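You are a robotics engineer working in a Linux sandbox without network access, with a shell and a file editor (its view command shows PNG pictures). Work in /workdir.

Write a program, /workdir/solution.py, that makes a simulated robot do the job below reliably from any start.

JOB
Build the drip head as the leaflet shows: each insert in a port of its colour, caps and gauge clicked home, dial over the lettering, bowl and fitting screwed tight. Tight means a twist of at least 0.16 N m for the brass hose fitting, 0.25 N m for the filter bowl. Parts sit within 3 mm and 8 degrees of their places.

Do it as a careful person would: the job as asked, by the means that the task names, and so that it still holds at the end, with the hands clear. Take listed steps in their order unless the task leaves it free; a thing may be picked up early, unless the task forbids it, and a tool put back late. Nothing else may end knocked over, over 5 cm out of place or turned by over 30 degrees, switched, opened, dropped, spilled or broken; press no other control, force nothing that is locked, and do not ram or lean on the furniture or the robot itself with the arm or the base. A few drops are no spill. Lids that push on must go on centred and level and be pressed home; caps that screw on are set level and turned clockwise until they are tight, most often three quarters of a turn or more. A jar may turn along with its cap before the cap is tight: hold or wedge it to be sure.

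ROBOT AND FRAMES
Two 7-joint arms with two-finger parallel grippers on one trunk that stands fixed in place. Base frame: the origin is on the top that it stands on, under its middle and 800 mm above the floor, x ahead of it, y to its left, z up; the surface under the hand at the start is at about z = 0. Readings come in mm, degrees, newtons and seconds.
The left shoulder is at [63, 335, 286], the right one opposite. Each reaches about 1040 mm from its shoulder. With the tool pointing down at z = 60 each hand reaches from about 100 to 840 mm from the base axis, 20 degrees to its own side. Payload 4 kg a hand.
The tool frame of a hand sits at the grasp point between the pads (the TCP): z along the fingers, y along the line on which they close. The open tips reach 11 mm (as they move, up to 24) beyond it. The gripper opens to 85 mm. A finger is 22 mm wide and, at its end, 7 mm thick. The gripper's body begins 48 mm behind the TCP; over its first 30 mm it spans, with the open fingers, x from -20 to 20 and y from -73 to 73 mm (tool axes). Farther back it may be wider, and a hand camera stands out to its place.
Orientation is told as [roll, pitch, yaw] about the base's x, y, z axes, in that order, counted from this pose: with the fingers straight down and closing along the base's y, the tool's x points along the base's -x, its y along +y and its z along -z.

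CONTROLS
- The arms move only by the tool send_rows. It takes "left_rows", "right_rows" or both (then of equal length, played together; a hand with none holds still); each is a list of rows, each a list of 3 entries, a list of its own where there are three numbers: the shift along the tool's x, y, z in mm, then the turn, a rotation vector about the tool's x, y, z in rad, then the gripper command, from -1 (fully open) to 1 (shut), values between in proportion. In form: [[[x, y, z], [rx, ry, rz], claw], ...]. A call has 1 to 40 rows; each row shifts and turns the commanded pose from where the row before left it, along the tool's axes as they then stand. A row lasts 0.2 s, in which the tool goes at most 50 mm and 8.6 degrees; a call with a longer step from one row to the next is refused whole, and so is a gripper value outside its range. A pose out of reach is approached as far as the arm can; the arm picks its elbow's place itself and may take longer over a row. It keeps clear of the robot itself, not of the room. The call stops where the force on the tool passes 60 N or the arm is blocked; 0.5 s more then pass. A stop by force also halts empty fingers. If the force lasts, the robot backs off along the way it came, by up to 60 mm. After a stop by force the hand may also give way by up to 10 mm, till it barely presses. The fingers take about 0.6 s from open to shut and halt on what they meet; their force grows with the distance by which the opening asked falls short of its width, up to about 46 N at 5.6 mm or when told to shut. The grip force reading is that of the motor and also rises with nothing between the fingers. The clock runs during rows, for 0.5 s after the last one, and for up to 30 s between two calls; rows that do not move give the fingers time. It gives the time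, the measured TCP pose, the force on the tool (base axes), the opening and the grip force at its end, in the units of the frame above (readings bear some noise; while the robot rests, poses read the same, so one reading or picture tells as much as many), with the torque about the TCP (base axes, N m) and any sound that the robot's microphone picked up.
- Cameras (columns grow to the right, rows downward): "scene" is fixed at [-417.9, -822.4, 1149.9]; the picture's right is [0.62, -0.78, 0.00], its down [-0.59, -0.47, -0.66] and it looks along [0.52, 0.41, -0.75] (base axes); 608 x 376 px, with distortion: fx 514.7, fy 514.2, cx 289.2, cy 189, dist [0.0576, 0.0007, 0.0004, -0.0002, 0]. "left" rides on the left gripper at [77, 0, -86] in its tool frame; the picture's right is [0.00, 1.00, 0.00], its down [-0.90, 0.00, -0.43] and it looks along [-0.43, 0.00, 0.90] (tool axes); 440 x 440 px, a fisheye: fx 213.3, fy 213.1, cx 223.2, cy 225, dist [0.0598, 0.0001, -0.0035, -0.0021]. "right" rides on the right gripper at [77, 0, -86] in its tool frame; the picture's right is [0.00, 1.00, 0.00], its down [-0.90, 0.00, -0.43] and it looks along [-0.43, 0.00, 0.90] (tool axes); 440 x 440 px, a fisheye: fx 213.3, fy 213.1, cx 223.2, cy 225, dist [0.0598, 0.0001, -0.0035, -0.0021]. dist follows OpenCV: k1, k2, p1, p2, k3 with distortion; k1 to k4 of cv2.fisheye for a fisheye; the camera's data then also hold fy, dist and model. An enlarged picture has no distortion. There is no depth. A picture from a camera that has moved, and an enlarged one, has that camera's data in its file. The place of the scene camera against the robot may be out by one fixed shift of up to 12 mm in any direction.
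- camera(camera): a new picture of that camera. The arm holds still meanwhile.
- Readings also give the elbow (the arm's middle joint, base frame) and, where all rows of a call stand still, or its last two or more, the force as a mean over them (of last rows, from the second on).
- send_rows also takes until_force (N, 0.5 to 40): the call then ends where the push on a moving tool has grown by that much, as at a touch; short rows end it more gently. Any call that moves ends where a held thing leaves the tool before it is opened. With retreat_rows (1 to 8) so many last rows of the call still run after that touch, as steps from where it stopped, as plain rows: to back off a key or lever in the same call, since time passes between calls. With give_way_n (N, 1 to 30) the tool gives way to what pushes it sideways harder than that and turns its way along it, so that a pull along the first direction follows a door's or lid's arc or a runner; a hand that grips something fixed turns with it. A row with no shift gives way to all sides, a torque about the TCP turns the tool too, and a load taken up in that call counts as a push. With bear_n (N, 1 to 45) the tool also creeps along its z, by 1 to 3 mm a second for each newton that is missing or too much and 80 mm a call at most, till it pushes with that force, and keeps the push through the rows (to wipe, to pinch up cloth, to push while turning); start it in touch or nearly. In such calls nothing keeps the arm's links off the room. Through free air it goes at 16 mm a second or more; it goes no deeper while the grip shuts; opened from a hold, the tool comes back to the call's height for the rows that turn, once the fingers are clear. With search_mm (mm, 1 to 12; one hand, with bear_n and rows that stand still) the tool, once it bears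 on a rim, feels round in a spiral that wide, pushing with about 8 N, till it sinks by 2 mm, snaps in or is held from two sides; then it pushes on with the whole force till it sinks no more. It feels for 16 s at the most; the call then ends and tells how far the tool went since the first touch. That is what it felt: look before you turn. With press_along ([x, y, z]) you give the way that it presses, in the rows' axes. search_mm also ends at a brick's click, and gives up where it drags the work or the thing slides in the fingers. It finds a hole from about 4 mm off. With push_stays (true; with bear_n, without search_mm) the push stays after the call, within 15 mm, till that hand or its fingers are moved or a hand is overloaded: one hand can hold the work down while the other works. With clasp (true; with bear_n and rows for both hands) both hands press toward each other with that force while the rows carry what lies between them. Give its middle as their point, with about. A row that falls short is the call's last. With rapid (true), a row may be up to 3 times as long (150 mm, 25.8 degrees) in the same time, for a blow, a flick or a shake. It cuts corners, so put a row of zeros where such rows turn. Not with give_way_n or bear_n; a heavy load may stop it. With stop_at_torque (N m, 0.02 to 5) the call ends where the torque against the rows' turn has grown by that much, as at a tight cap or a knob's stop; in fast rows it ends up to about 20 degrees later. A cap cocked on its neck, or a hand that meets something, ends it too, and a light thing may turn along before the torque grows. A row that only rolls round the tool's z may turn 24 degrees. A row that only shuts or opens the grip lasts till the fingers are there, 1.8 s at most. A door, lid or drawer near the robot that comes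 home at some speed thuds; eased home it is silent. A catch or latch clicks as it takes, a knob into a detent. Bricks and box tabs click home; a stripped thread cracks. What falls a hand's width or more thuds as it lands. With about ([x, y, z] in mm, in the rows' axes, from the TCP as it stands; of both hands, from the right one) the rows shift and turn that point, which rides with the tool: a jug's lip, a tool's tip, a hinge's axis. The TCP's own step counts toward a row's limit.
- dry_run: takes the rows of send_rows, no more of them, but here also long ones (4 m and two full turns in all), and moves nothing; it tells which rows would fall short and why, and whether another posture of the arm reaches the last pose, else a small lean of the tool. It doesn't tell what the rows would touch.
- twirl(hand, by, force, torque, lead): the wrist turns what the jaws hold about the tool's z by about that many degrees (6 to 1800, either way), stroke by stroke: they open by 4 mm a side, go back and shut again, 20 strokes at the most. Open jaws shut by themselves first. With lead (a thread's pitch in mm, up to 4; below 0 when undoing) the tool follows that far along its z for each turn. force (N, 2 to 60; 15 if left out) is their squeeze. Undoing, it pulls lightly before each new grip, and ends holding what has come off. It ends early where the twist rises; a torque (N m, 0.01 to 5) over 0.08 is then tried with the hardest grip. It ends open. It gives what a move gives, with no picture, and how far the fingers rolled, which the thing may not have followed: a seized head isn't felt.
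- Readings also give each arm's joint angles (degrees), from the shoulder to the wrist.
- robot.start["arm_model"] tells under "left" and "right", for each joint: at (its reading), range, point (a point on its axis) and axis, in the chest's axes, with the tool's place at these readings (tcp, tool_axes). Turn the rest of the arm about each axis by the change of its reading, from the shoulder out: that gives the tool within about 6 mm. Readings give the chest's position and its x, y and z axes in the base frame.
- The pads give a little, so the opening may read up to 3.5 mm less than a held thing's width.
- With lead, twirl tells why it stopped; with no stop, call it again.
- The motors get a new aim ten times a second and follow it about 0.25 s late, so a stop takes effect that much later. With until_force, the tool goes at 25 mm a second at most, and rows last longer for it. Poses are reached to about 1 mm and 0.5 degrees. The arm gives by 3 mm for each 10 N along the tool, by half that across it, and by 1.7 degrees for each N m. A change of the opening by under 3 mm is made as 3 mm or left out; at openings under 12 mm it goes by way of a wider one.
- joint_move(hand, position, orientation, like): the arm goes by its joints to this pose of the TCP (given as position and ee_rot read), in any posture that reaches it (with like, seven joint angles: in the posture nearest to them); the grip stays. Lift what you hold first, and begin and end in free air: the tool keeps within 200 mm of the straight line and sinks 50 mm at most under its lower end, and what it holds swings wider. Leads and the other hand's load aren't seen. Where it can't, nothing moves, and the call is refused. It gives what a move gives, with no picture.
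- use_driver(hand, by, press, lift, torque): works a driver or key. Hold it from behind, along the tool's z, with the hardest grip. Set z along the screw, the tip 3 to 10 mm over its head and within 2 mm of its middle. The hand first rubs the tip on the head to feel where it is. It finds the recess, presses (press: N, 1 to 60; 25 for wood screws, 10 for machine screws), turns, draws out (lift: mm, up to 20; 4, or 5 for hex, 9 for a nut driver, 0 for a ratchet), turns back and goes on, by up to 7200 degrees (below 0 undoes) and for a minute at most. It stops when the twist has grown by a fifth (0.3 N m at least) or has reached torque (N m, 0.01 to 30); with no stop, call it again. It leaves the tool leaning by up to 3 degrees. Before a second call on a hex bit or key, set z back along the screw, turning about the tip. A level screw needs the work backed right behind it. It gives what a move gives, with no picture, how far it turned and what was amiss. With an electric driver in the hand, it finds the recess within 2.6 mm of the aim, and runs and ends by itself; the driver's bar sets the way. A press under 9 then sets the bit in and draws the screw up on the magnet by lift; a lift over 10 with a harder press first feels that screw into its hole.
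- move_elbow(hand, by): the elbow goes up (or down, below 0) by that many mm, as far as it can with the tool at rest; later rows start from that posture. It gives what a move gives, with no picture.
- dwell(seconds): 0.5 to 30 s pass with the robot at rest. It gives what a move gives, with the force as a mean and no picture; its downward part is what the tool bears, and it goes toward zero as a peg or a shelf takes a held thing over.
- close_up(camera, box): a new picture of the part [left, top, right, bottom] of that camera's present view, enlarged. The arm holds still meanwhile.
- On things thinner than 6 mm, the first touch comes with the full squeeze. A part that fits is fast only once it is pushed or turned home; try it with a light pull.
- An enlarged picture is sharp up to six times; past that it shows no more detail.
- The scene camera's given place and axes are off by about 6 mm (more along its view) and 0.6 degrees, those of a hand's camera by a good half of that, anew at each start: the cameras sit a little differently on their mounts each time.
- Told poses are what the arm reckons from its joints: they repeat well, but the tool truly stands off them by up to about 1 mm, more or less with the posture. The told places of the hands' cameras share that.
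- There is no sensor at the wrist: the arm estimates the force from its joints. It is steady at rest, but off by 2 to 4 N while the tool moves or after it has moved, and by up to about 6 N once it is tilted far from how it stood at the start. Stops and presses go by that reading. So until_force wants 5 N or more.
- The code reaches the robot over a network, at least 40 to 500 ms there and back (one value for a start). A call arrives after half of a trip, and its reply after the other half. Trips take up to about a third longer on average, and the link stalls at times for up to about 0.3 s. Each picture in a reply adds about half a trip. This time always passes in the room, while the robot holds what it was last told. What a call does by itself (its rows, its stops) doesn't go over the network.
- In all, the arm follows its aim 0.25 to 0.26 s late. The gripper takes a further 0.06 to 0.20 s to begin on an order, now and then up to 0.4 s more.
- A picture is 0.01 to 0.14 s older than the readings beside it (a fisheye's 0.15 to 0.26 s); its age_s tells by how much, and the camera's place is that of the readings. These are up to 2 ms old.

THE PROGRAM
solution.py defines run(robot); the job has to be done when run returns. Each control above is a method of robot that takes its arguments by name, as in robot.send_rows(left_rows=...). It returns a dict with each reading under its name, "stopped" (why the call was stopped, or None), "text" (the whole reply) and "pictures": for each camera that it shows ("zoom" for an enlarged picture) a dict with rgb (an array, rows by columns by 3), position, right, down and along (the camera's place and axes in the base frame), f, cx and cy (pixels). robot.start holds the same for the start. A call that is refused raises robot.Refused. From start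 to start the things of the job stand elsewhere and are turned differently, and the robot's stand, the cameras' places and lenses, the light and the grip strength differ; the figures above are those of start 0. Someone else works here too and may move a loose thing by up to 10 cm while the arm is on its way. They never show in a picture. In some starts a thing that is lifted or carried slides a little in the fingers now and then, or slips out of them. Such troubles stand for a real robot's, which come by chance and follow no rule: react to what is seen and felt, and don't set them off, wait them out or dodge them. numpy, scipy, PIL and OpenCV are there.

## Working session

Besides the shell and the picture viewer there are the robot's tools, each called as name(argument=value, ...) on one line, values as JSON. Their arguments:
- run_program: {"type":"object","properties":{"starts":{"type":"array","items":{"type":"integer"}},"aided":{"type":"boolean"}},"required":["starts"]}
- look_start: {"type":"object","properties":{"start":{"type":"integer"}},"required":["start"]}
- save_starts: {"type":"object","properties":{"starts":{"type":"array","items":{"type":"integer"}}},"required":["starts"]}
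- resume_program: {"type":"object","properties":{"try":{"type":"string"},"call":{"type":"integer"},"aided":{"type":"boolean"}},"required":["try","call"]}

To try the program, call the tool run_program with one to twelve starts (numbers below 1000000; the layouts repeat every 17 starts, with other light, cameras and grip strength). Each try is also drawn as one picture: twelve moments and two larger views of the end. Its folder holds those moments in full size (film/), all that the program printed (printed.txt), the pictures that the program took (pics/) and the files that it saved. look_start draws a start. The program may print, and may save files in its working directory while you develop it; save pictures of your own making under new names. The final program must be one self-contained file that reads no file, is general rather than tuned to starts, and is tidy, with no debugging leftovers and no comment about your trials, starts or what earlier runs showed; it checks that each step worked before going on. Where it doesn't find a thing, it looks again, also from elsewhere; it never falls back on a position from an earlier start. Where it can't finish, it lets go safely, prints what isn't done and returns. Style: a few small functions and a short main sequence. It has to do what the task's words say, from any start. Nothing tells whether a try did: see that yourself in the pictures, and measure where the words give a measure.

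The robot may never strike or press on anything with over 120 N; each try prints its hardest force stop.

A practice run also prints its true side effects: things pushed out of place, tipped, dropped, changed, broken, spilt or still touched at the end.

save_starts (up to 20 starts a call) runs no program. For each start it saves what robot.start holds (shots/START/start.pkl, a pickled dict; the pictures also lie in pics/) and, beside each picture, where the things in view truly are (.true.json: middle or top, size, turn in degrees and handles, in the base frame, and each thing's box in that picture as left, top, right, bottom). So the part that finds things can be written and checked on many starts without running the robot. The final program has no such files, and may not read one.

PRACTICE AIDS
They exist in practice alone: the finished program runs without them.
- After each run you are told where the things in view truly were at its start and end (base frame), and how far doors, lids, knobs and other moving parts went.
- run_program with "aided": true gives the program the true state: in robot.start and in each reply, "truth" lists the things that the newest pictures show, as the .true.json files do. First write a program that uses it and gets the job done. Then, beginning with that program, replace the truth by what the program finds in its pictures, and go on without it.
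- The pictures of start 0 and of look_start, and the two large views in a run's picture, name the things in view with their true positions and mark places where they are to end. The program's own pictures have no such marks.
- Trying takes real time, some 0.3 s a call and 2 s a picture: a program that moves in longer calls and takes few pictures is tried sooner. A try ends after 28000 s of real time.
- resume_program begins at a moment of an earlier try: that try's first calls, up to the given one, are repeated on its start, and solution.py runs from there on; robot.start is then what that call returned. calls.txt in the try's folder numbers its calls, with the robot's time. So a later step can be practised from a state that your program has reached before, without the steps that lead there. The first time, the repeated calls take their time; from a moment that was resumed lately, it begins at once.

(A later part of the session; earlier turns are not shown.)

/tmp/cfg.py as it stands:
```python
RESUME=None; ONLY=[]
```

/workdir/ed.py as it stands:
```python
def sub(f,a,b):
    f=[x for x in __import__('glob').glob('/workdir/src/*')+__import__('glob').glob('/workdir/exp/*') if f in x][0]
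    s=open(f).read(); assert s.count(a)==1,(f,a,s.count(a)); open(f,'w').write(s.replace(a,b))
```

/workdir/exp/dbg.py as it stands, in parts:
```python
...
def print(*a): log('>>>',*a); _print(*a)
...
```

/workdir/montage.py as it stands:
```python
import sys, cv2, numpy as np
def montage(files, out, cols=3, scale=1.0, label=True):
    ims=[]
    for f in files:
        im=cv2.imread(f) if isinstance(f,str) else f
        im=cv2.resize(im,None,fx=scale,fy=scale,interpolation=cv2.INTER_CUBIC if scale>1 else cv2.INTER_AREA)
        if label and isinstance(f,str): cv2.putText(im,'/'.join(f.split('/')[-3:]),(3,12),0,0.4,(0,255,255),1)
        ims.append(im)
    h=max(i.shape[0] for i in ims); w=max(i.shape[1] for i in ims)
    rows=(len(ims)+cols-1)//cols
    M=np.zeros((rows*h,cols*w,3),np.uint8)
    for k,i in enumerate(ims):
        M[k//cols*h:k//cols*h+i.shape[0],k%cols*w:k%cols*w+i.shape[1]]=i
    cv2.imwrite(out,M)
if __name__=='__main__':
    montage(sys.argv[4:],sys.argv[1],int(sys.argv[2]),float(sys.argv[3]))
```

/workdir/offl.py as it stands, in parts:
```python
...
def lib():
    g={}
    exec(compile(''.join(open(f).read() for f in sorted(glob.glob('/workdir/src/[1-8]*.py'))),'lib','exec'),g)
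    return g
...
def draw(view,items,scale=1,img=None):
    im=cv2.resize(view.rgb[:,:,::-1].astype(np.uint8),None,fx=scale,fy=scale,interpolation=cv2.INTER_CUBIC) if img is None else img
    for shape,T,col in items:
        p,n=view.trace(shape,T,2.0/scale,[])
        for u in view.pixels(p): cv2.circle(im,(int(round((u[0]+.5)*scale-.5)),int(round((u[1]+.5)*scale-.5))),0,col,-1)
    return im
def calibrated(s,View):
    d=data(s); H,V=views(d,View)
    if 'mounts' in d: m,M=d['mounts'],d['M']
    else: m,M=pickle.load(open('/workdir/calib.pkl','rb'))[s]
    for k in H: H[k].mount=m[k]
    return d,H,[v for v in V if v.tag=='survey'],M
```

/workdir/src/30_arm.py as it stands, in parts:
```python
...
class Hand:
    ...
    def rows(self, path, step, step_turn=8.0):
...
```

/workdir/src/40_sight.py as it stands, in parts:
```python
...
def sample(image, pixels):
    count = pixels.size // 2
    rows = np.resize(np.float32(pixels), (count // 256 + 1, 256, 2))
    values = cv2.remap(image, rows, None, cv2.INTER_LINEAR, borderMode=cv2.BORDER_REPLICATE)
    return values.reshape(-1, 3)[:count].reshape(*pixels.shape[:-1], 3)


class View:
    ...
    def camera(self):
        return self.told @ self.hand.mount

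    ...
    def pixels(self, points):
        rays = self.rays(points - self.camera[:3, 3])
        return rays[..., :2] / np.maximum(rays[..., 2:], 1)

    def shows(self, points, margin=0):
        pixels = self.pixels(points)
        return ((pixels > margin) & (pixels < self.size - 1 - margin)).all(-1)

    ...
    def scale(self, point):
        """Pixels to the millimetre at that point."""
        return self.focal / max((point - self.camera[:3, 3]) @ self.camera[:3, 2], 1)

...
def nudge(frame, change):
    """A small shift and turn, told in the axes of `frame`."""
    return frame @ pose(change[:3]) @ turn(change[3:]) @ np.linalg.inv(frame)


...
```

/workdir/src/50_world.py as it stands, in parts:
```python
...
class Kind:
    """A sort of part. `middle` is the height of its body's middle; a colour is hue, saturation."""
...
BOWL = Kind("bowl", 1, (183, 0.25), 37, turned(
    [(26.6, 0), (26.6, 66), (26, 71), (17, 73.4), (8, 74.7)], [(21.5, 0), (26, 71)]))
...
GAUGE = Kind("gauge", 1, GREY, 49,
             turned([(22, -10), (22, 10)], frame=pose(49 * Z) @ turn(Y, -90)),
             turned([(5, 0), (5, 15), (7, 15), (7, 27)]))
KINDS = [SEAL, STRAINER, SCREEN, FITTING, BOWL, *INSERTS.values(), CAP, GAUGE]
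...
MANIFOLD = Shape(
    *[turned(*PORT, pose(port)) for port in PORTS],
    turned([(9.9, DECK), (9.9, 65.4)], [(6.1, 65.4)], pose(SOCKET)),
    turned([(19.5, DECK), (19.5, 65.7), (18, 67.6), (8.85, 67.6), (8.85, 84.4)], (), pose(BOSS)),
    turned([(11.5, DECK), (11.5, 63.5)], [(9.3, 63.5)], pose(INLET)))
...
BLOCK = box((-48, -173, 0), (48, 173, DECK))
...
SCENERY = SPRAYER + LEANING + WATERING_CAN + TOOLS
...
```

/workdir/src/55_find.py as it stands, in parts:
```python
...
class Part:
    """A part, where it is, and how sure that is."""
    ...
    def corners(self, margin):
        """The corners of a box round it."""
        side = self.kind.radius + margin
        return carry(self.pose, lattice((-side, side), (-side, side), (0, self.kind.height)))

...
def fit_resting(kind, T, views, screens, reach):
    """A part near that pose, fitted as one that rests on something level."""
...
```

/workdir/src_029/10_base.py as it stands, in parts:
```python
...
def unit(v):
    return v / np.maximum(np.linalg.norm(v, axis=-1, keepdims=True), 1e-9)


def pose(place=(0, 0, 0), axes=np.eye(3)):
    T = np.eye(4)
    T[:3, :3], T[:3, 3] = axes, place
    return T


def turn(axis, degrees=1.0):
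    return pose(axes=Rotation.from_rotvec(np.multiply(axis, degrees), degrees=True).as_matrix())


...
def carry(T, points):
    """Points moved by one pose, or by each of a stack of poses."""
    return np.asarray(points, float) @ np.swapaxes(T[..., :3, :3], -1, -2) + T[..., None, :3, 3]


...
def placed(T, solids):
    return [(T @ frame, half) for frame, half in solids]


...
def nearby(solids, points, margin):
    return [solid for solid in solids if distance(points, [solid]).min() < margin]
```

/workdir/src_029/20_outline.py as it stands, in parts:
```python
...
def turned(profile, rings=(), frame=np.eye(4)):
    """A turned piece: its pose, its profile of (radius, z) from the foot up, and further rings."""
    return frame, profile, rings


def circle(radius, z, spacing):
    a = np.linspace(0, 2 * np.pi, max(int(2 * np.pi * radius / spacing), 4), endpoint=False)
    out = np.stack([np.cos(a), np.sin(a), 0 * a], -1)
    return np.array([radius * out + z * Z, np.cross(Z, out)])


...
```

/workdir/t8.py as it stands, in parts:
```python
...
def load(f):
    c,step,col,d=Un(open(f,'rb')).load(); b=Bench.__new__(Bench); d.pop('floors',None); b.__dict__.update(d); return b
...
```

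```bash
cd /workdir && python3 - <<'EOF'
from ed import sub
sub('40_','return values.reshape(-1, 3)[:count].reshape(*pixels.shape[:-1], 3)','return values.reshape(rows.size // 2, -1)[:count].reshape(*pixels.shape[:-1], -1)')
EOF
time python3 t9.py
```

```text
0 f 0.69/0.45  c 0.66/0.47  c 0.63/0.47  c 0.58/0.51  c 0.60/0.45  c 0.54/0.47
1 f 0.64/0.45  g 0.77/0.61  c 0.64/0.51  c 0.60/0.50  c 0.56/0.45  c 0.54/0.42  c 0.52/0.46  c 0.52/0.45
2 b 0.62/0.63  f 0.66/0.40  c 0.70/0.54  c 0.65/0.46  c 0.65/0.50  c 0.64/0.47  c 0.62/0.49  c 0.53/0.47  g 0.64/0.52
3 f 0.51/0.34  c 0.73/0.54  c 0.72/0.54  c 0.58/0.65  c 0.55/0.50  g 0.59/0.46  c 0.58/0.38
4 f 0.62/0.37  c 0.74/0.55  c 0.66/0.53  c 0.66/0.51  c 0.64/0.51  c 0.56/0.63  c 0.48/0.44  g 0.60/0.62
5 f 0.67/0.47  c 0.70/0.53  c 0.64/0.45  c 0.63/0.53  c 0.62/0.47  g 0.58/0.38  c 0.52/0.57
6 b 0.79/0.84  f 0.64/0.47  c 0.67/0.54  c 0.66/0.71  c 0.58/0.44  c 0.56/0.38  c 0.55/0.49  g 0.75/0.49
7 b 0.65/0.67  f 0.65/0.42  c 0.71/0.57  c 0.63/0.52  c 0.61/0.49  c 0.73/0.57  c 0.60/0.49
8 f 0.63/0.44  g 0.69/0.50  c 0.69/0.50  c 0.64/0.45  c 0.65/0.46  c 0.58/0.67  c 0.67/0.53  c 0.50/0.31
9 b 0.64/0.53  f 0.67/0.46  c 0.73/0.57  c 0.71/0.55  c 0.68/0.49  g 0.66/0.51  c 0.64/0.47  c 0.64/0.53  c 0.58/0.47
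10 b 0.73/0.74  f 0.63/0.42  c 0.69/0.51  c 0.69/0.53  c 0.63/0.46  c 0.61/0.52  c 0.51/0.42
real	0m18.495s
user	0m17.831s
sys	0m0.715s
```

View /workdir/v/a.png

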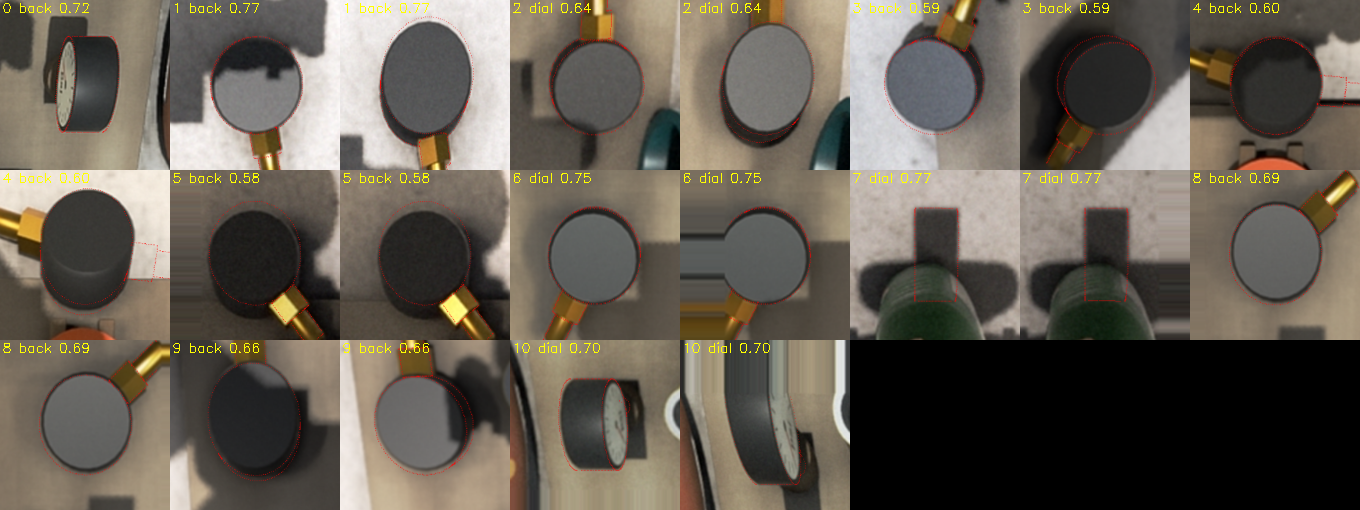

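```bash
cd /workdir && python3 - <<'EOF'
from ed import sub
sub('20_','''        if z1 - z0 > 4:
''','''        length = np.hypot(r1 - r0, z1 - z0)
        if z1 > z0 and length > 4:
''')
sub('20_','int((z1 - z0) / spacing) + 2','int(length / spacing) + 2')
EOF
cat > t10.py <<'EOF'
from offl import *
globals().update(lib())
K={k.name:k for k in KINDS}; ims=[]
def mk(rings,prof): return Kind("bowl",1,(183,.25),37,turned(prof,rings))
P1=[(26.6, 0), (26.6, 66), (26, 71), (17, 73.4), (8, 74.7)]
P2=[(26.6, 0), (26.6, 66), (26, 71), (17, 73.4), (8, 74.7),(1,75)]
P3=[(26.4, 0), (26.4, 65), (25.8, 70), (20, 72.6),(12, 74.3), (2, 75)]
for s in (2,6,7,9,10):
    d,H,V,M=calibrated(s,View)
    F=[Part(K[n],T,sc) for n,T,sc in pickle.load(open(f'found{s}.pkl','rb'))]
    p=[p for p in F if p.kind is BOWL][0]; out=[]
    near=[v for v in V if v.shows(p.centre)]
    scr=placed(M,SCENERY+MANIFOLD.solids+[BLOCK])+[x for q in F if q is not p for x in q.solids]
    scr=nearby(scr,np.concatenate([np.linspace(p.centre,v.camera[:3,3],12) for v in near]),70)
    for k in (BOWL,mk([(21.5,0),(26,71),(26.6,66)],P1),mk([(21.5,0),(26,71)],P2),mk([(21.5,0),(25.8,70)],P3),mk([(21.5,0),(25.8,70),(26.4,65)],P3)):
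        a=fit_resting(k,p.pose,near,scr,5)
        b=fit_resting(k,nudge(pose(a.centre),180*np.eye(6)[5])@a.pose,near,scr,5)
        out.append(f'{a.score:.2f}/{b.score:.2f}')
        if k is BOWL: best=max((a,b),key=lambda q:q.score)
    print(s,len(near),out)
    v=max(near,key=lambda v:v.shows(best.corners(0)).sum()+v.scale(best.centre)/10)
    im=draw(v,[(BOWL.shape,best.pose,(0,0,255))],3); u=v.pixels(best.centre)*3; r=int(3*52*v.scale(best.centre))
    ims.append(cv2.resize(cv2.getRectSubPix(im,(2*r,2*r),tuple(map(float,u))),(440,440)))
montage(ims,'v/a.png',3)
EOF
python3 t10.py
```

```text
2 2 ['0.62/0.64', '0.57/0.61', '0.62/0.64', '0.59/0.63', '0.55/0.59']
6 2 ['0.79/0.84', '0.60/0.79', '0.79/0.84', '0.78/0.83', '0.56/0.74']
7 4 ['0.66/0.65', '0.60/0.54', '0.66/0.65', '0.66/0.64', '0.57/0.54']
9 5 ['0.64/0.54', '0.58/0.46', '0.64/0.54', '0.64/0.54', '0.55/0.47']
10 2 ['0.73/0.73', '0.68/0.65', '0.73/0.73', '0.72/0.70', '0.66/0.63']
```

View /workdir/v/a.png

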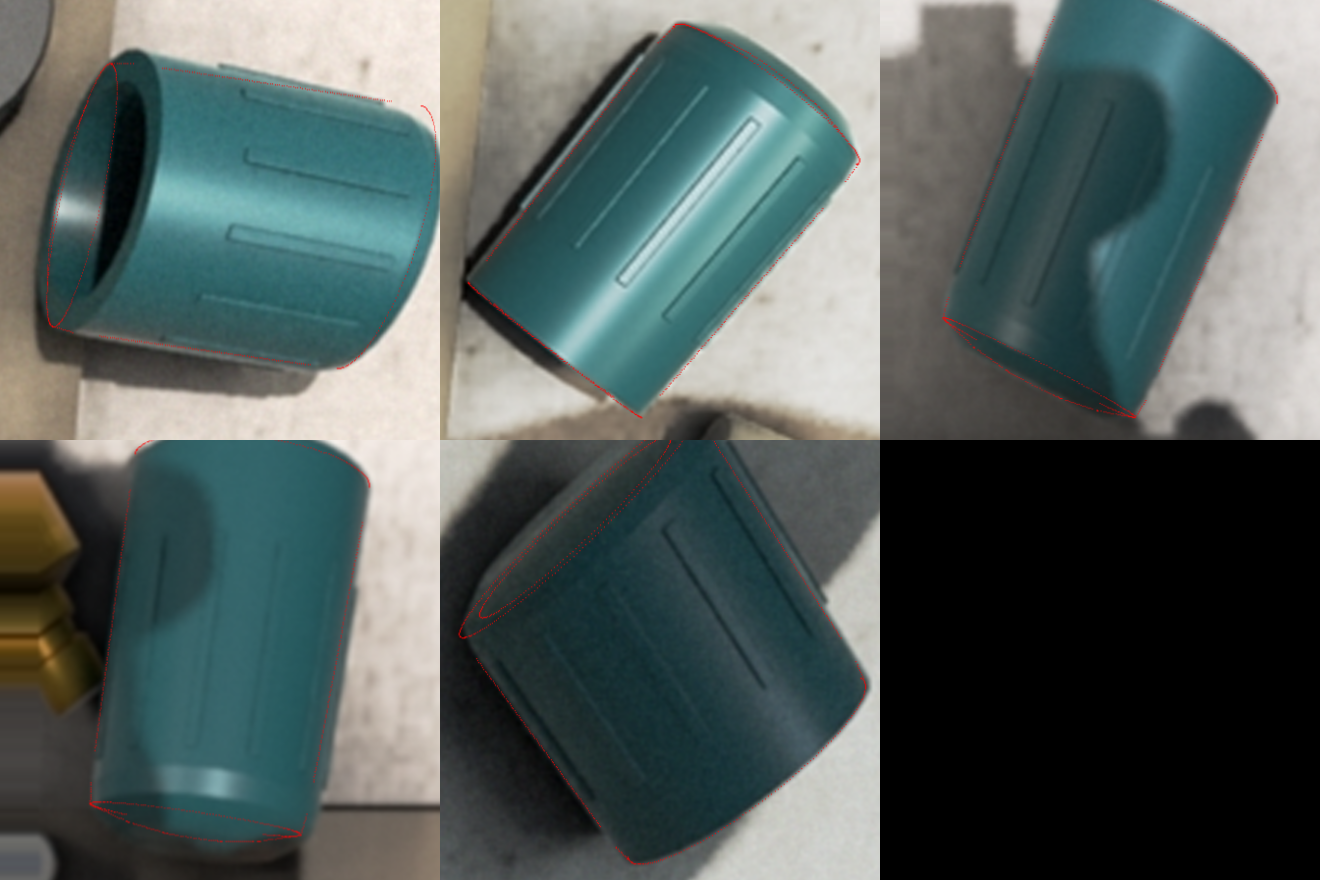

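```bash
cd /workdir && cat > t11.py <<'EOF'
from offl import *
globals().update(lib())
K={k.name:k for k in KINDS}; ims=[]
def stripes(v,arcs):
    tone=sample(v.tone,v.pixels(arcs)).mean((0,2))
    return np.abs(tone-ndimage.median_filter(tone,9)).mean()
def mk(rings,prof): return Kind("bowl",1,(183,.25),37,turned(prof,rings))
k=mk([(21.5,0),(26,71)],[(26.6,0),(26.6,66),(26,71),(19,74.3),(10,76.5),(2,77.2)])
def ribs(T,v):
    eye=carry(np.linalg.inv(T),[v.camera[:3,3]])[0]
    a=np.arctan2(eye[1],eye[0])+np.linspace(-1,1,110)
    r=[]
    for zs in (range(54,62),range(12,20)):
        arcs=carry(T,np.array([np.stack([26.6*np.cos(a),26.6*np.sin(a),z+0*a],-1) for z in zs]))
        if not v.shows(arcs).all(): return None
        r.append(stripes(v,arcs))
    return np.round(np.array(r)*100,1)
def ticks(T,v):
    f=T[:3,0]@unit(v.camera[:3,3]-carry(T,[49*Z])[0]); face=T@pose(49*Z)@turn(Y,np.copysign(90,f))
    arcs=carry(face,np.array([circle(r,10,r/30)[0] for r in (14,15,16,17)]))
    if not v.shows(arcs).all() or abs(f)<.2: return None
    return f'{f:.2f}:{100*stripes(v,arcs):.1f}'
for s in range(11):
    d,H,V,M=calibrated(s,View)
    F=[Part(K[n],T,sc) for n,T,sc in pickle.load(open(f'found{s}.pkl','rb'))]
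    for p in F:
      near=[v for v in V if v.shows(p.centre)]
      if p.kind is BOWL and not p.stands:
        a=fit_resting(k,p.pose,near,[],5); b=fit_resting(k,nudge(pose(a.centre),180*np.eye(6)[5])@a.pose,near,[],5)
        print(s,'bowl',f'{a.score:.2f}/{b.score:.2f}',[ribs(a.pose,v) for v in near],[ribs(b.pose,v) for v in near])
      if p.kind is GAUGE:
        a=fit_resting(GAUGE,p.pose,near,[],5); print(s,'gauge',a.stands,[ticks(a.pose,v) for v in V if v.shows(a.centre)])
EOF
python3 t11.py | sed 's/array//g'
```

```text
0 gauge True ['0.23:14.0']
1 gauge False [None, '0.95:3.0', None, '1.00:2.5']
2 bowl 0.62/0.68 [([6.7, 1. ], dtype=float32), None] [([0.7, 6.7], dtype=float32), None]
2 gauge False ['-0.97:2.4', '-0.98:2.3']
3 gauge False ['0.95:1.4', '0.96:3.1']
4 gauge False [None, '0.96:1.7', None, '0.99:2.3']
5 gauge False ['1.00:4.3', '1.00:5.1']
6 bowl 0.78/0.85 [([ 1.7, 16.5], dtype=float32), ([ 1.3, 14.8], dtype=float32)] [([16.8,  1.6], dtype=float32), ([15.4,  1.3], dtype=float32)]
6 gauge False [None, '-0.96:0.7', '-0.99:0.7', '-0.99:0.8']
7 bowl 0.63/0.64 [None, ([3.8, 0.7], dtype=float32), None, None] [None, ([0.7, 3.7], dtype=float32), None, None]
7 gauge True [None, None, None, None]
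8 gauge False ['1.00:0.6', '1.00:0.7']
9 bowl 0.68/0.54 [None, None, ([1.2, 0.3], dtype=float32), ([2.9, 1. ], dtype=float32), ([4., 1.], dtype=float32)] [None, ([1.4, 0.8], dtype=float32), ([1.1, 0.8], dtype=float32), ([1. , 2.3], dtype=float32), ([1.2, 3.3], dtype=float32)]
9 gauge False ['0.98:1.9', '0.97:0.6']
10 bowl 0.76/0.74 [([8. , 1.9], dtype=float32), ([11.4,  1.4], dtype=float32)] [([1.1, 8. ], dtype=float32), ([ 1.6, 11.4], dtype=float32)]
10 gauge True [None, None, '-0.30:7.5']
```

```bash
cd /workdir && ls && wc -l src/*.py && cat build.sh mk.sh
```

```text
__pycache__
build.sh
calib.pkl
cloud.pkl
d1.py
d2.py
d3.py
d4.py
d5.py
d6.py
d7.py
d8.py
d9.py
ed.py
exp
found0.pkl
found1.pkl
found10.pkl
found2.pkl
found3.pkl
found4.pkl
found5.pkl
found6.pkl
found7.pkl
found8.pkl
found9.pkl
g0.py
g1.pkl
g1.py
g2.pkl
g2.py
g3.pkl
g3.py
g4.pkl
g4.py
g5.py
g6.py
geo_files.json
geofit.py
lay.py
lib0.py
mk.sh
montage.py
o0.txt
o1.txt
offl.py
p.out
pics
runs
sh.py
shots
solution.py
src
src_029
start0
t1.py
t10.py
t11.py
t2.py
t3.py
t4.py
t5.py
t6.py
t7.py
t8.py
t9.py
tools.py
v
   90 src/10_base.py
   65 src/20_outline.py
  232 src/30_arm.py
  158 src/40_sight.py
  100 src/50_world.py
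  196 src/55_find.py
  176 src/60_bench.py
  178 src/65_plan.py
  297 src/70_work.py
   23 src/80_main.py
 1515 total
#!/bin/bash
# usage: build.sh main.py  (concatenates the numbered sources and the given main)
cd /workdir; cat src/[1-8]*.py "$@" > solution.py; python3 -m py_compile solution.py
#!/bin/bash
# usage: mk.sh [state.pkl|-] [steps]   (development build with tracing)
cd /workdir; R=None; [ -n "$1" ] && [ "$1" != - ] && R="'/workdir/$1'"
echo "RESUME=$R; ONLY=[$2]" > /tmp/cfg.py; ./build.sh /tmp/cfg.py exp/dbg.py
```

```bash
cd /workdir && cat src/10_base.py src/20_outline.py src/30_arm.py
```

```text
"""Builds the drip head of the leaflet with two arms and their hand cameras.

Lengths are in mm and angles in degrees. A pose is a 4x4 matrix in the base frame. A part's
own frame has its origin in the middle of its foot and z along its axis.
"""
import itertools

import cv2
import numpy as np
from scipy import ndimage, optimize
from scipy.spatial.transform import Rotation

X, Y, Z = np.eye(3)


class Trouble(Exception):
    """A step did not work out."""


# ---------------------------------------------------------------- geometry

def unit(v):
    return v / np.maximum(np.linalg.norm(v, axis=-1, keepdims=True), 1e-9)


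def pose(place=(0, 0, 0), axes=np.eye(3)):
    T = np.eye(4)
    T[:3, :3], T[:3, 3] = axes, place
    return T


def turn(axis, degrees=1.0):
    return pose(axes=Rotation.from_rotvec(np.multiply(axis, degrees), degrees=True).as_matrix())


def rotvec(T):
    return Rotation.from_matrix(T[:3, :3]).as_rotvec(degrees=True)


def raised(T, height):
    return pose(height * Z) @ T


def carry(T, points):
    """Points moved by one pose, or by each of a stack of poses."""
    return np.asarray(points, float) @ np.swapaxes(T[..., :3, :3], -1, -2) + T[..., None, :3, 3]


def angle(a, b):
    return np.degrees(np.arccos(np.clip(np.sum(unit(a) * unit(b), axis=-1), -1, 1)))


def swing(a, b):
    """The shortest turn that takes direction a to direction b."""
    return turn(unit(np.cross(a, b)), angle(a, b))


def rod(start, end, radius):
    """A solid cylinder: its pose, half length and radius."""
    start, end = np.array(start, float), np.array(end, float)
    way = end - start
    return (pose((start + end) / 2) @ swing(Z, way if way[2] >= 0 else -way),
            np.array([radius, np.linalg.norm(way) / 2]))


def box(low, high):
    """A solid box: its pose and half sizes."""
    return pose(np.add(low, high) / 2), np.subtract(high, low) / 2


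def placed(T, solids):
    return [(T @ frame, half) for frame, half in solids]


def distance(points, solids):
    """The signed distance from each point to the nearest of the solids."""
    flat = points.reshape(-1, 3).T
    nearest = np.full(flat.shape[1], 1e3)
    for frame, half in solids:
        local = frame[:3, :3].T @ flat - (frame[:3, 3] @ frame[:3, :3])[:, None]
        if len(half) == 2:
            local = np.array([np.sqrt(local[0] ** 2 + local[1] ** 2), local[2]])
        over = np.abs(local) - half[:, None]
        gaps = np.sqrt((np.maximum(over, 0) ** 2).sum(0)) + np.minimum(over.max(0), 0)
        nearest = np.minimum(nearest, gaps)
    return nearest.reshape(points.shape[:-1])


def nearby(solids, points, margin):
    return [solid for solid in solids if distance(points, [solid]).min() < margin]


# ---------------------------------------------------------------- shapes and their outlines

def turned(profile, rings=(), frame=np.eye(4)):
    """A turned piece: its pose, its profile of (radius, z) from the foot up, and further rings."""
    return frame, profile, rings


def circle(radius, z, spacing):
    a = np.linspace(0, 2 * np.pi, max(int(2 * np.pi * radius / spacing), 4), endpoint=False)
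    out = np.stack([np.cos(a), np.sin(a), 0 * a], -1)
    return np.array([radius * out + z * Z, np.cross(Z, out)])


def contour(profile, rings, eye, spacing):
    """Points and tangents on a turned piece's silhouette, sharp creases and further rings."""
    closed = np.array([(0, profile[0][1]), *profile, (0, profile[-1][1])])
    faces = unit(np.diff(closed, axis=0))[:, ::-1] * (1, -1)
    lines = [circle(r, z, spacing) for r, z in rings]
    for (r, z), below, above in zip(profile, faces, faces[1:]):
        ring = circle(r, z, spacing)
        sight = np.stack([ring[0, :, :2] @ eye[:2] / r - r, eye[2] - ring[0, :, 2]], -1)
        fronts = (sight @ below > 0).astype(int) + (sight @ above > 0)
        lines.append(ring[:, (fronts == 1) | (fronts == 2) & (r > 9 and below @ above < 0.5)])
    for (r0, z0), (r1, z1) in zip(profile, profile[1:]):
        length = np.hypot(r1 - r0, z1 - z0)
        if z1 > z0 and length > 4:
            lean = (r0 + (r1 - r0) / (z1 - z0) * (eye[2] - z0)) / max(np.hypot(*eye[:2]), 1e-6)
            t = np.linspace(0.1, 0.9, int(length / spacing) + 2)[:, None]
            for side in (-1, 1) if abs(lean) < 1 else ():
                a = np.arctan2(eye[1], eye[0]) + side * np.arccos(lean)
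                out = np.array([np.cos(a), np.sin(a), 0])
                start, end = r0 * out + z0 * Z, r1 * out + z1 * Z
                lines.append([start + t * (end - start), unit(end - start) + 0 * t])
    return np.concatenate(lines, axis=1)


def hidden(points, eye, solids, steps=np.geomspace(1, 300, 40)):
    """For each point, whether one of the solids lies between it and the eye."""
    way = eye - points
    steps = np.minimum(np.array(steps)[:, None], np.linalg.norm(way, axis=-1) - 30)
    rays = points + steps[..., None] * unit(way)
    if len(solids) > 8 and len(points):
        solids = nearby(solids, rays.mean(1), np.linalg.norm(points - points.mean(0), axis=1).max())
    return distance(rays, solids).min(0) < -0.2


class Shape:
    """A thing made of turned pieces."""

    def __init__(self, *pieces):
        self.pieces = pieces
        self.solids = [(frame @ pose((z0 + z1) / 2 * Z), np.array([min(r0, r1), (z1 - z0) / 2]))
                       for frame, profile, _ in pieces
                       for (r0, z0), (r1, z1) in zip(profile, profile[1:]) if z1 > z0]

    def outline(self, eye, spacing):
        """The points and tangents of the edges that an eye sees; all in the shape's own frame."""
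        lines = []
        for frame, profile, rings in self.pieces:
            points, tangents = contour(profile, rings, carry(np.linalg.inv(frame), [eye])[0], spacing)
            lines.append([carry(frame, points), tangents @ frame[:3, :3].T])
        lines = np.concatenate(lines, axis=1)
        return lines[:, ~hidden(lines[0], eye, self.solids, (1, 2, 4, 8, 14, 22, 32, 45))]
# ---------------------------------------------------------------- the robot

DOWN = turn(Y, 180)
SHOULDERS = {"left": np.array([60., 330., 286.]), "right": np.array([60., -330., 286.])}
UPPER_ARM, FOREARM, WRIST_TO_TCP = 421, 314, 310
FULL_OPENING, PAD_HALF_WIDTH = 85.0, 11.0
TRUNK = [rod((0, 0, 0), (0, 0, 100), 49), box((-85, -35, 85), (70, 35, 115)),
         rod((-10, 0, 100), (-190, 0, 800), 32)]
TRUNK += [rod(s * (1, 1, 0), s + (0, 0, 50), 49) for s in SHOULDERS.values()]
TRUNK += [rod(s - (0, 0, 60), s + (0, 0, 50), 66) for s in SHOULDERS.values()]


def tip_reach(opening):
    """How far the finger tips stand out beyond the TCP."""
    return np.sqrt(57.15 ** 2 - (opening / 2 - 5.5) ** 2) - 33.15


def lattice(xs, ys, zs):
    return np.array(list(itertools.product(xs, ys, zs)), float)


def finger_points(opening):
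    """Points on the two fingers, in the tool's frame."""
    inner, tip = opening / 2, tip_reach(opening)
    one = np.vstack([lattice(np.linspace(-11, 11, 5), (inner, inner + 7), [tip]),
                     lattice((-11, 0, 11), (inner, inner + 7), tip - np.array([9, 18, 28, 37])),
                     lattice((-8, 8), [inner + 13], tip - np.array([7, 17, 27, 37]))])
    return np.vstack([one, one * (1, -1, 1)])


def finger_solids(opening):
    """The fingers, their links and the palm as boxes that hide what is behind them."""
    inner, tip = opening / 2, tip_reach(opening)
    one = [box((-11.5, inner - 0.3, tip - 38), (11.5, inner + 8, tip + 0.5)),
           box((-9, inner, tip - 38), (9, inner + 14, tip - 5)),
           box((-18, inner - 2, tip - 100), (18, inner + 33, tip - 37))]
    return one + placed(turn(Z, 180), one) + [box((-21, -42, -100), (21, 42, -47))]


def body_points(opening):
    """Points on the rest of the hand, its camera and the wrist, in the tool's frame."""
    inner, tip = opening / 2, tip_reach(opening)
    knuckle, hinge = np.array([inner + 32, tip - 45]), np.array([62 + inner / 4, tip - 95])
    link = [(x, side * y, z) for y, z in np.linspace(knuckle, hinge, 5)
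            for x in (-17, 0, 17) for side in (-1, 1)]
    ring = np.radians(np.arange(0, 360, 30))
    wrist = [(r * np.cos(a), r * np.sin(a), -z) for a in ring
             for r, z in ((38, 100), (38, 130), (39, 165), (39, 200), (42, 240), (55, 280), (58, 325))]
    return np.vstack([link, wrist,
                      lattice((-14, 14), (-inner - 16, -inner, inner, inner + 16), [tip - 42]),
                      lattice((-20, 20), (-28, -10, 10, 28), (-48, -65, -82)),
                      lattice([63], (-13, 0, 13), [-93]), lattice([85], (-13, 0, 13), [-83]),
                      lattice([98], (-13, 0, 13), [-106]),
                      lattice((-54, -32), (-16, 0, 16), (-83, -119)),
                      lattice((50, 77), (-45, -22, 0, 22, 45), (-130, -168))])


def clearance(tools, points, solids):
    """For each tool pose, the least gap between points on the hand and the solids."""
    points = carry(tools, points)
    return distance(points, nearby(solids, points.reshape(-1, 3)[::13], 50)).min(-1)


def strain(side, tools):
    """For each tool pose, how near the arm comes to its limits: 0 at ease, 1 at a limit."""
    shoulder, along = SHOULDERS[side], tools[..., :3, 2]
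    wrist = tools[..., :3, 3] - WRIST_TO_TCP * along
    span = np.linalg.norm(wrist - shoulder, axis=-1, keepdims=True)
    out = (wrist - shoulder) / span
    middle = (span ** 2 + UPPER_ARM ** 2 - FOREARM ** 2) / (2 * span)
    rise = np.sqrt(np.maximum(UPPER_ARM ** 2 - middle ** 2, 0))
    elbow = shoulder + middle * out + rise * unit(Z - out * out[..., 2:])
    behind = (shoulder[0] - wrist[..., 0]) / 60 - 0.5
    roll = angle(tools[..., :3, 1], np.cross(out, Z))
    return np.max([(300 - span[..., 0]) / 50, (span[..., 0] - 660) / 66, behind, (roll - 145) / 30,
                   (angle(wrist - elbow, along) - 85) / 27, 0 * behind], axis=0)


def tilt_and_yaw(tool):
    tilt = swing(-Z, tool[:3, 2])
    return rotvec(tilt), rotvec(tilt.T @ pose(axes=tool[:3, :3]) @ DOWN)[2]


def tool_pose(place, yaw=0.0, tilt=(0, 0, 0)):
    return pose(place) @ turn(tilt) @ turn(Z, yaw) @ DOWN


def camera_pose(picture):
    u, _, v = np.linalg.svd(np.column_stack([picture[axis] for axis in ("right", "down", "along")]))
    return pose(picture["position"], u @ v)


class Hand:
    """One arm: its commanded pose, its last readings and its camera's correction."""

    def __init__(self, robot, side):
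        self.robot, self.side = robot, side
        self.asked = FULL_OPENING
        self.mount = np.eye(4)
        self.load = np.zeros((0, 3))
        self.failures = []
        self.bearing = self.clicked = False
        self.aim = np.eye(4)
        self.note(robot.start)
        self.lens = robot.start["pictures"][side]
        self.eye = np.linalg.inv(self.pose) @ camera_pose(self.lens)

    def note(self, reply, touching=False):
        """Takes in a reply; the aim follows the arm where the two have parted."""
        self.reply = reply
        self.clicked |= "snap" in reply.get("heard", "")
        angles = Rotation.from_euler("xyz", self.read("ee_rot"), degrees=True)
        self.pose = pose(self.read("position"), angles.as_matrix()) @ DOWN
        off = np.linalg.inv(self.aim) @ self.pose
        parted = np.linalg.norm(off[:3, 3]) > 2.0 or np.linalg.norm(rotvec(off)) > 1.2
        if reply["stopped"] or (parted and not touching):
            self.aim = self.pose
        return reply

    def read(self, name):
        return np.array(self.reply[f"{self.side}_{name}"], float)

    def rows(self, path, step, step_turn=8.0):
        rows, now = [], self.aim
        for goal in path:
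            leg = np.linalg.inv(now) @ goal
            spin = rotvec(leg)
            count = int(max(np.linalg.norm(leg[:3, 3]) / step, np.linalg.norm(spin) / step_turn)) + 1
            for k in range(count):
                shift = turn(spin, k / count)[:3, :3].T @ leg[:3, 3] / count
                rows.append([shift.tolist(), np.radians(spin / count).tolist(),
                             1 - 2 * self.asked / FULL_OPENING])
            now = goal
        return rows

    def send(self, path, step=40.0, touching=False, **options):
        """Moves through the poses; tells why the move stopped early, if it did."""
        rows, self.aim = self.rows(path, step), path[-1]
        for first in range(0, len(rows), 40):
            reply = self.robot.send_rows(**{f"{self.side}_rows": rows[first:first + 40]}, **options)
            if reply["stopped"]:
                break
        return self.note(reply, touching)["stopped"]

    def move(self, *path, step=40.0):
        """Moves through free air."""
        stopped = self.send(path + path[-1:], step)
        if stopped and "left the tool" in stopped and not len(self.load):
            stopped = self.send(path + path[-1:], step)
        if stopped:
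            raise Trouble(f"the {self.side} arm was stopped: {stopped}")

    def settle(self, goal):
        """Moves to a pose and makes up for what the arm lags behind its aim."""
        self.move(goal, step=15)
        for _ in range(2):
            miss = goal[:3, 3] - self.pose[:3, 3]
            if np.linalg.norm(miss[:2]) > 0.4:
                self.move(pose(miss) @ self.aim)

    def feel(self, shift, force=7):
        """Moves slowly until it touches something; tells whether it did."""
        stopped = self.send([pose(shift) @ self.aim] * 2, step=4, until_force=force)
        if stopped and "left the tool" in stopped and len(self.load):
            raise Trouble(f"the part slipped out of the {self.side} hand")
        return bool(stopped)

    def grip(self, opening):
        self.asked = float(np.clip(opening, 0, FULL_OPENING))
        self.send([self.aim], touching=True)
        return self.read("opening")

    def reaches(self, path):
        rows = self.rows(path, 4000, 170)
        return "fall short" not in self.robot.dry_run(**{f"{self.side}_rows": rows})["text"]

    def look(self, points):
        """An enlarged picture that takes in the points."""
        local = carry(np.linalg.inv(self.pose @ self.eye @ self.mount), points)
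        bent = np.radians(angle(local, Z))[:, None]
        bent *= 1 + self.lens["dist"][0] * bent ** 2
        pixels = self.lens["f"] * bent * unit(local[:, :2]) + (self.lens["cx"], self.lens["cy"])
        size = len(self.lens["rgb"])
        half = np.clip(np.ptp(pixels, axis=0).max() / 2, size / 12, size / 3)
        middle = np.clip((pixels.min(0) + pixels.max(0)) / 2, half, size - half)
        corners = np.concatenate([middle - half, middle + half]).round().astype(int)
        reply = self.robot.close_up(camera=self.side, box=corners.tolist())
        return View(reply["pictures"]["zoom"], self)

    def solids(self):
        """The arm as an obstacle to the other one."""
        tip, elbow = self.pose[:3, 3], self.read("elbow")
        wrist = tip - WRIST_TO_TCP * self.pose[:3, 2]
        return [rod(SHOULDERS[self.side], elbow, 55), rod(elbow, wrist, 55), rod(wrist, tip, 90)]

    def crossings(self, goal, height, bulge):
        """Ways to the goal at a height, round the shoulder; the least wound one first."""
        shoulder = SHOULDERS[self.side]
        ends = np.array([self.aim[:3, 3], goal[:3, 3]]) - shoulder
        radius, bearing = np.hypot(*ends.T[:2]), np.degrees(np.arctan2(ends[:, 1], ends[:, 0]))
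        (tilt0, yaw0), (tilt1, yaw1) = tilt_and_yaw(self.aim), tilt_and_yaw(goal)
        sense = 1 if self.side == "left" else -1
        wound = sense * self.read("joint angles")[[4, 6]].sum() + bearing[1] - bearing[0]
        spin = (yaw1 - yaw0 + 180) % 360 - 180
        for spin in sorted((spin, spin - 360, spin + 360), key=lambda s: abs(wound - s))[:2]:
            path = []
            for t in np.linspace(0, 1, 9):
                place = (1 - t) * ends[0] + t * ends[1] + bulge * np.sin(np.pi * t) * X
                place[:2] *= max(1, min(*radius, 260) / np.hypot(*place[:2]))
                place += shoulder
                place[2] = max(place[2], height)
                path.append(tool_pose(place, yaw0 + t * spin, (1 - t) * tilt0 + t * tilt1))
            yield path + [goal]

    def room(self, path, solids):
        """The least gap to the solids between the path's first and last leg, if those are free."""
        tools = np.array([pose((1 - t) * a[:3, 3] + t * b[:3, 3], b[:3, :3])
                          for a, b in zip([self.aim] + path, path) for t in (0.25, 0.5, 0.75, 1)])
        points = np.vstack([finger_points(self.asked)[::4], body_points(self.asked), self.load])
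        gaps = clearance(tools, points, solids)
        return gaps[4:-4].min() if gaps[:4].min() > min(gaps[0], 2) - 2 and gaps[-4:].min() > 0 else 0

    def travel(self, goal, solids, then=()):
        """Goes over the obstacles to a pose from which the poses `then` can be reached."""
        lowest = min(self.aim[2, 3], goal[2, 3])
        heights = sorted({max(lowest, height) for height in (0, 150, 200, 260, 340)})
        for (least, most), height, bulge in itertools.product(((12, np.inf), (5, 12)), heights, (0, 70)):
            for path in self.crossings(goal, height, bulge):
                if least < self.room(path, solids) <= most and self.reaches(path + list(then)):
                    self.move(*path)
                    return True
        return False
```

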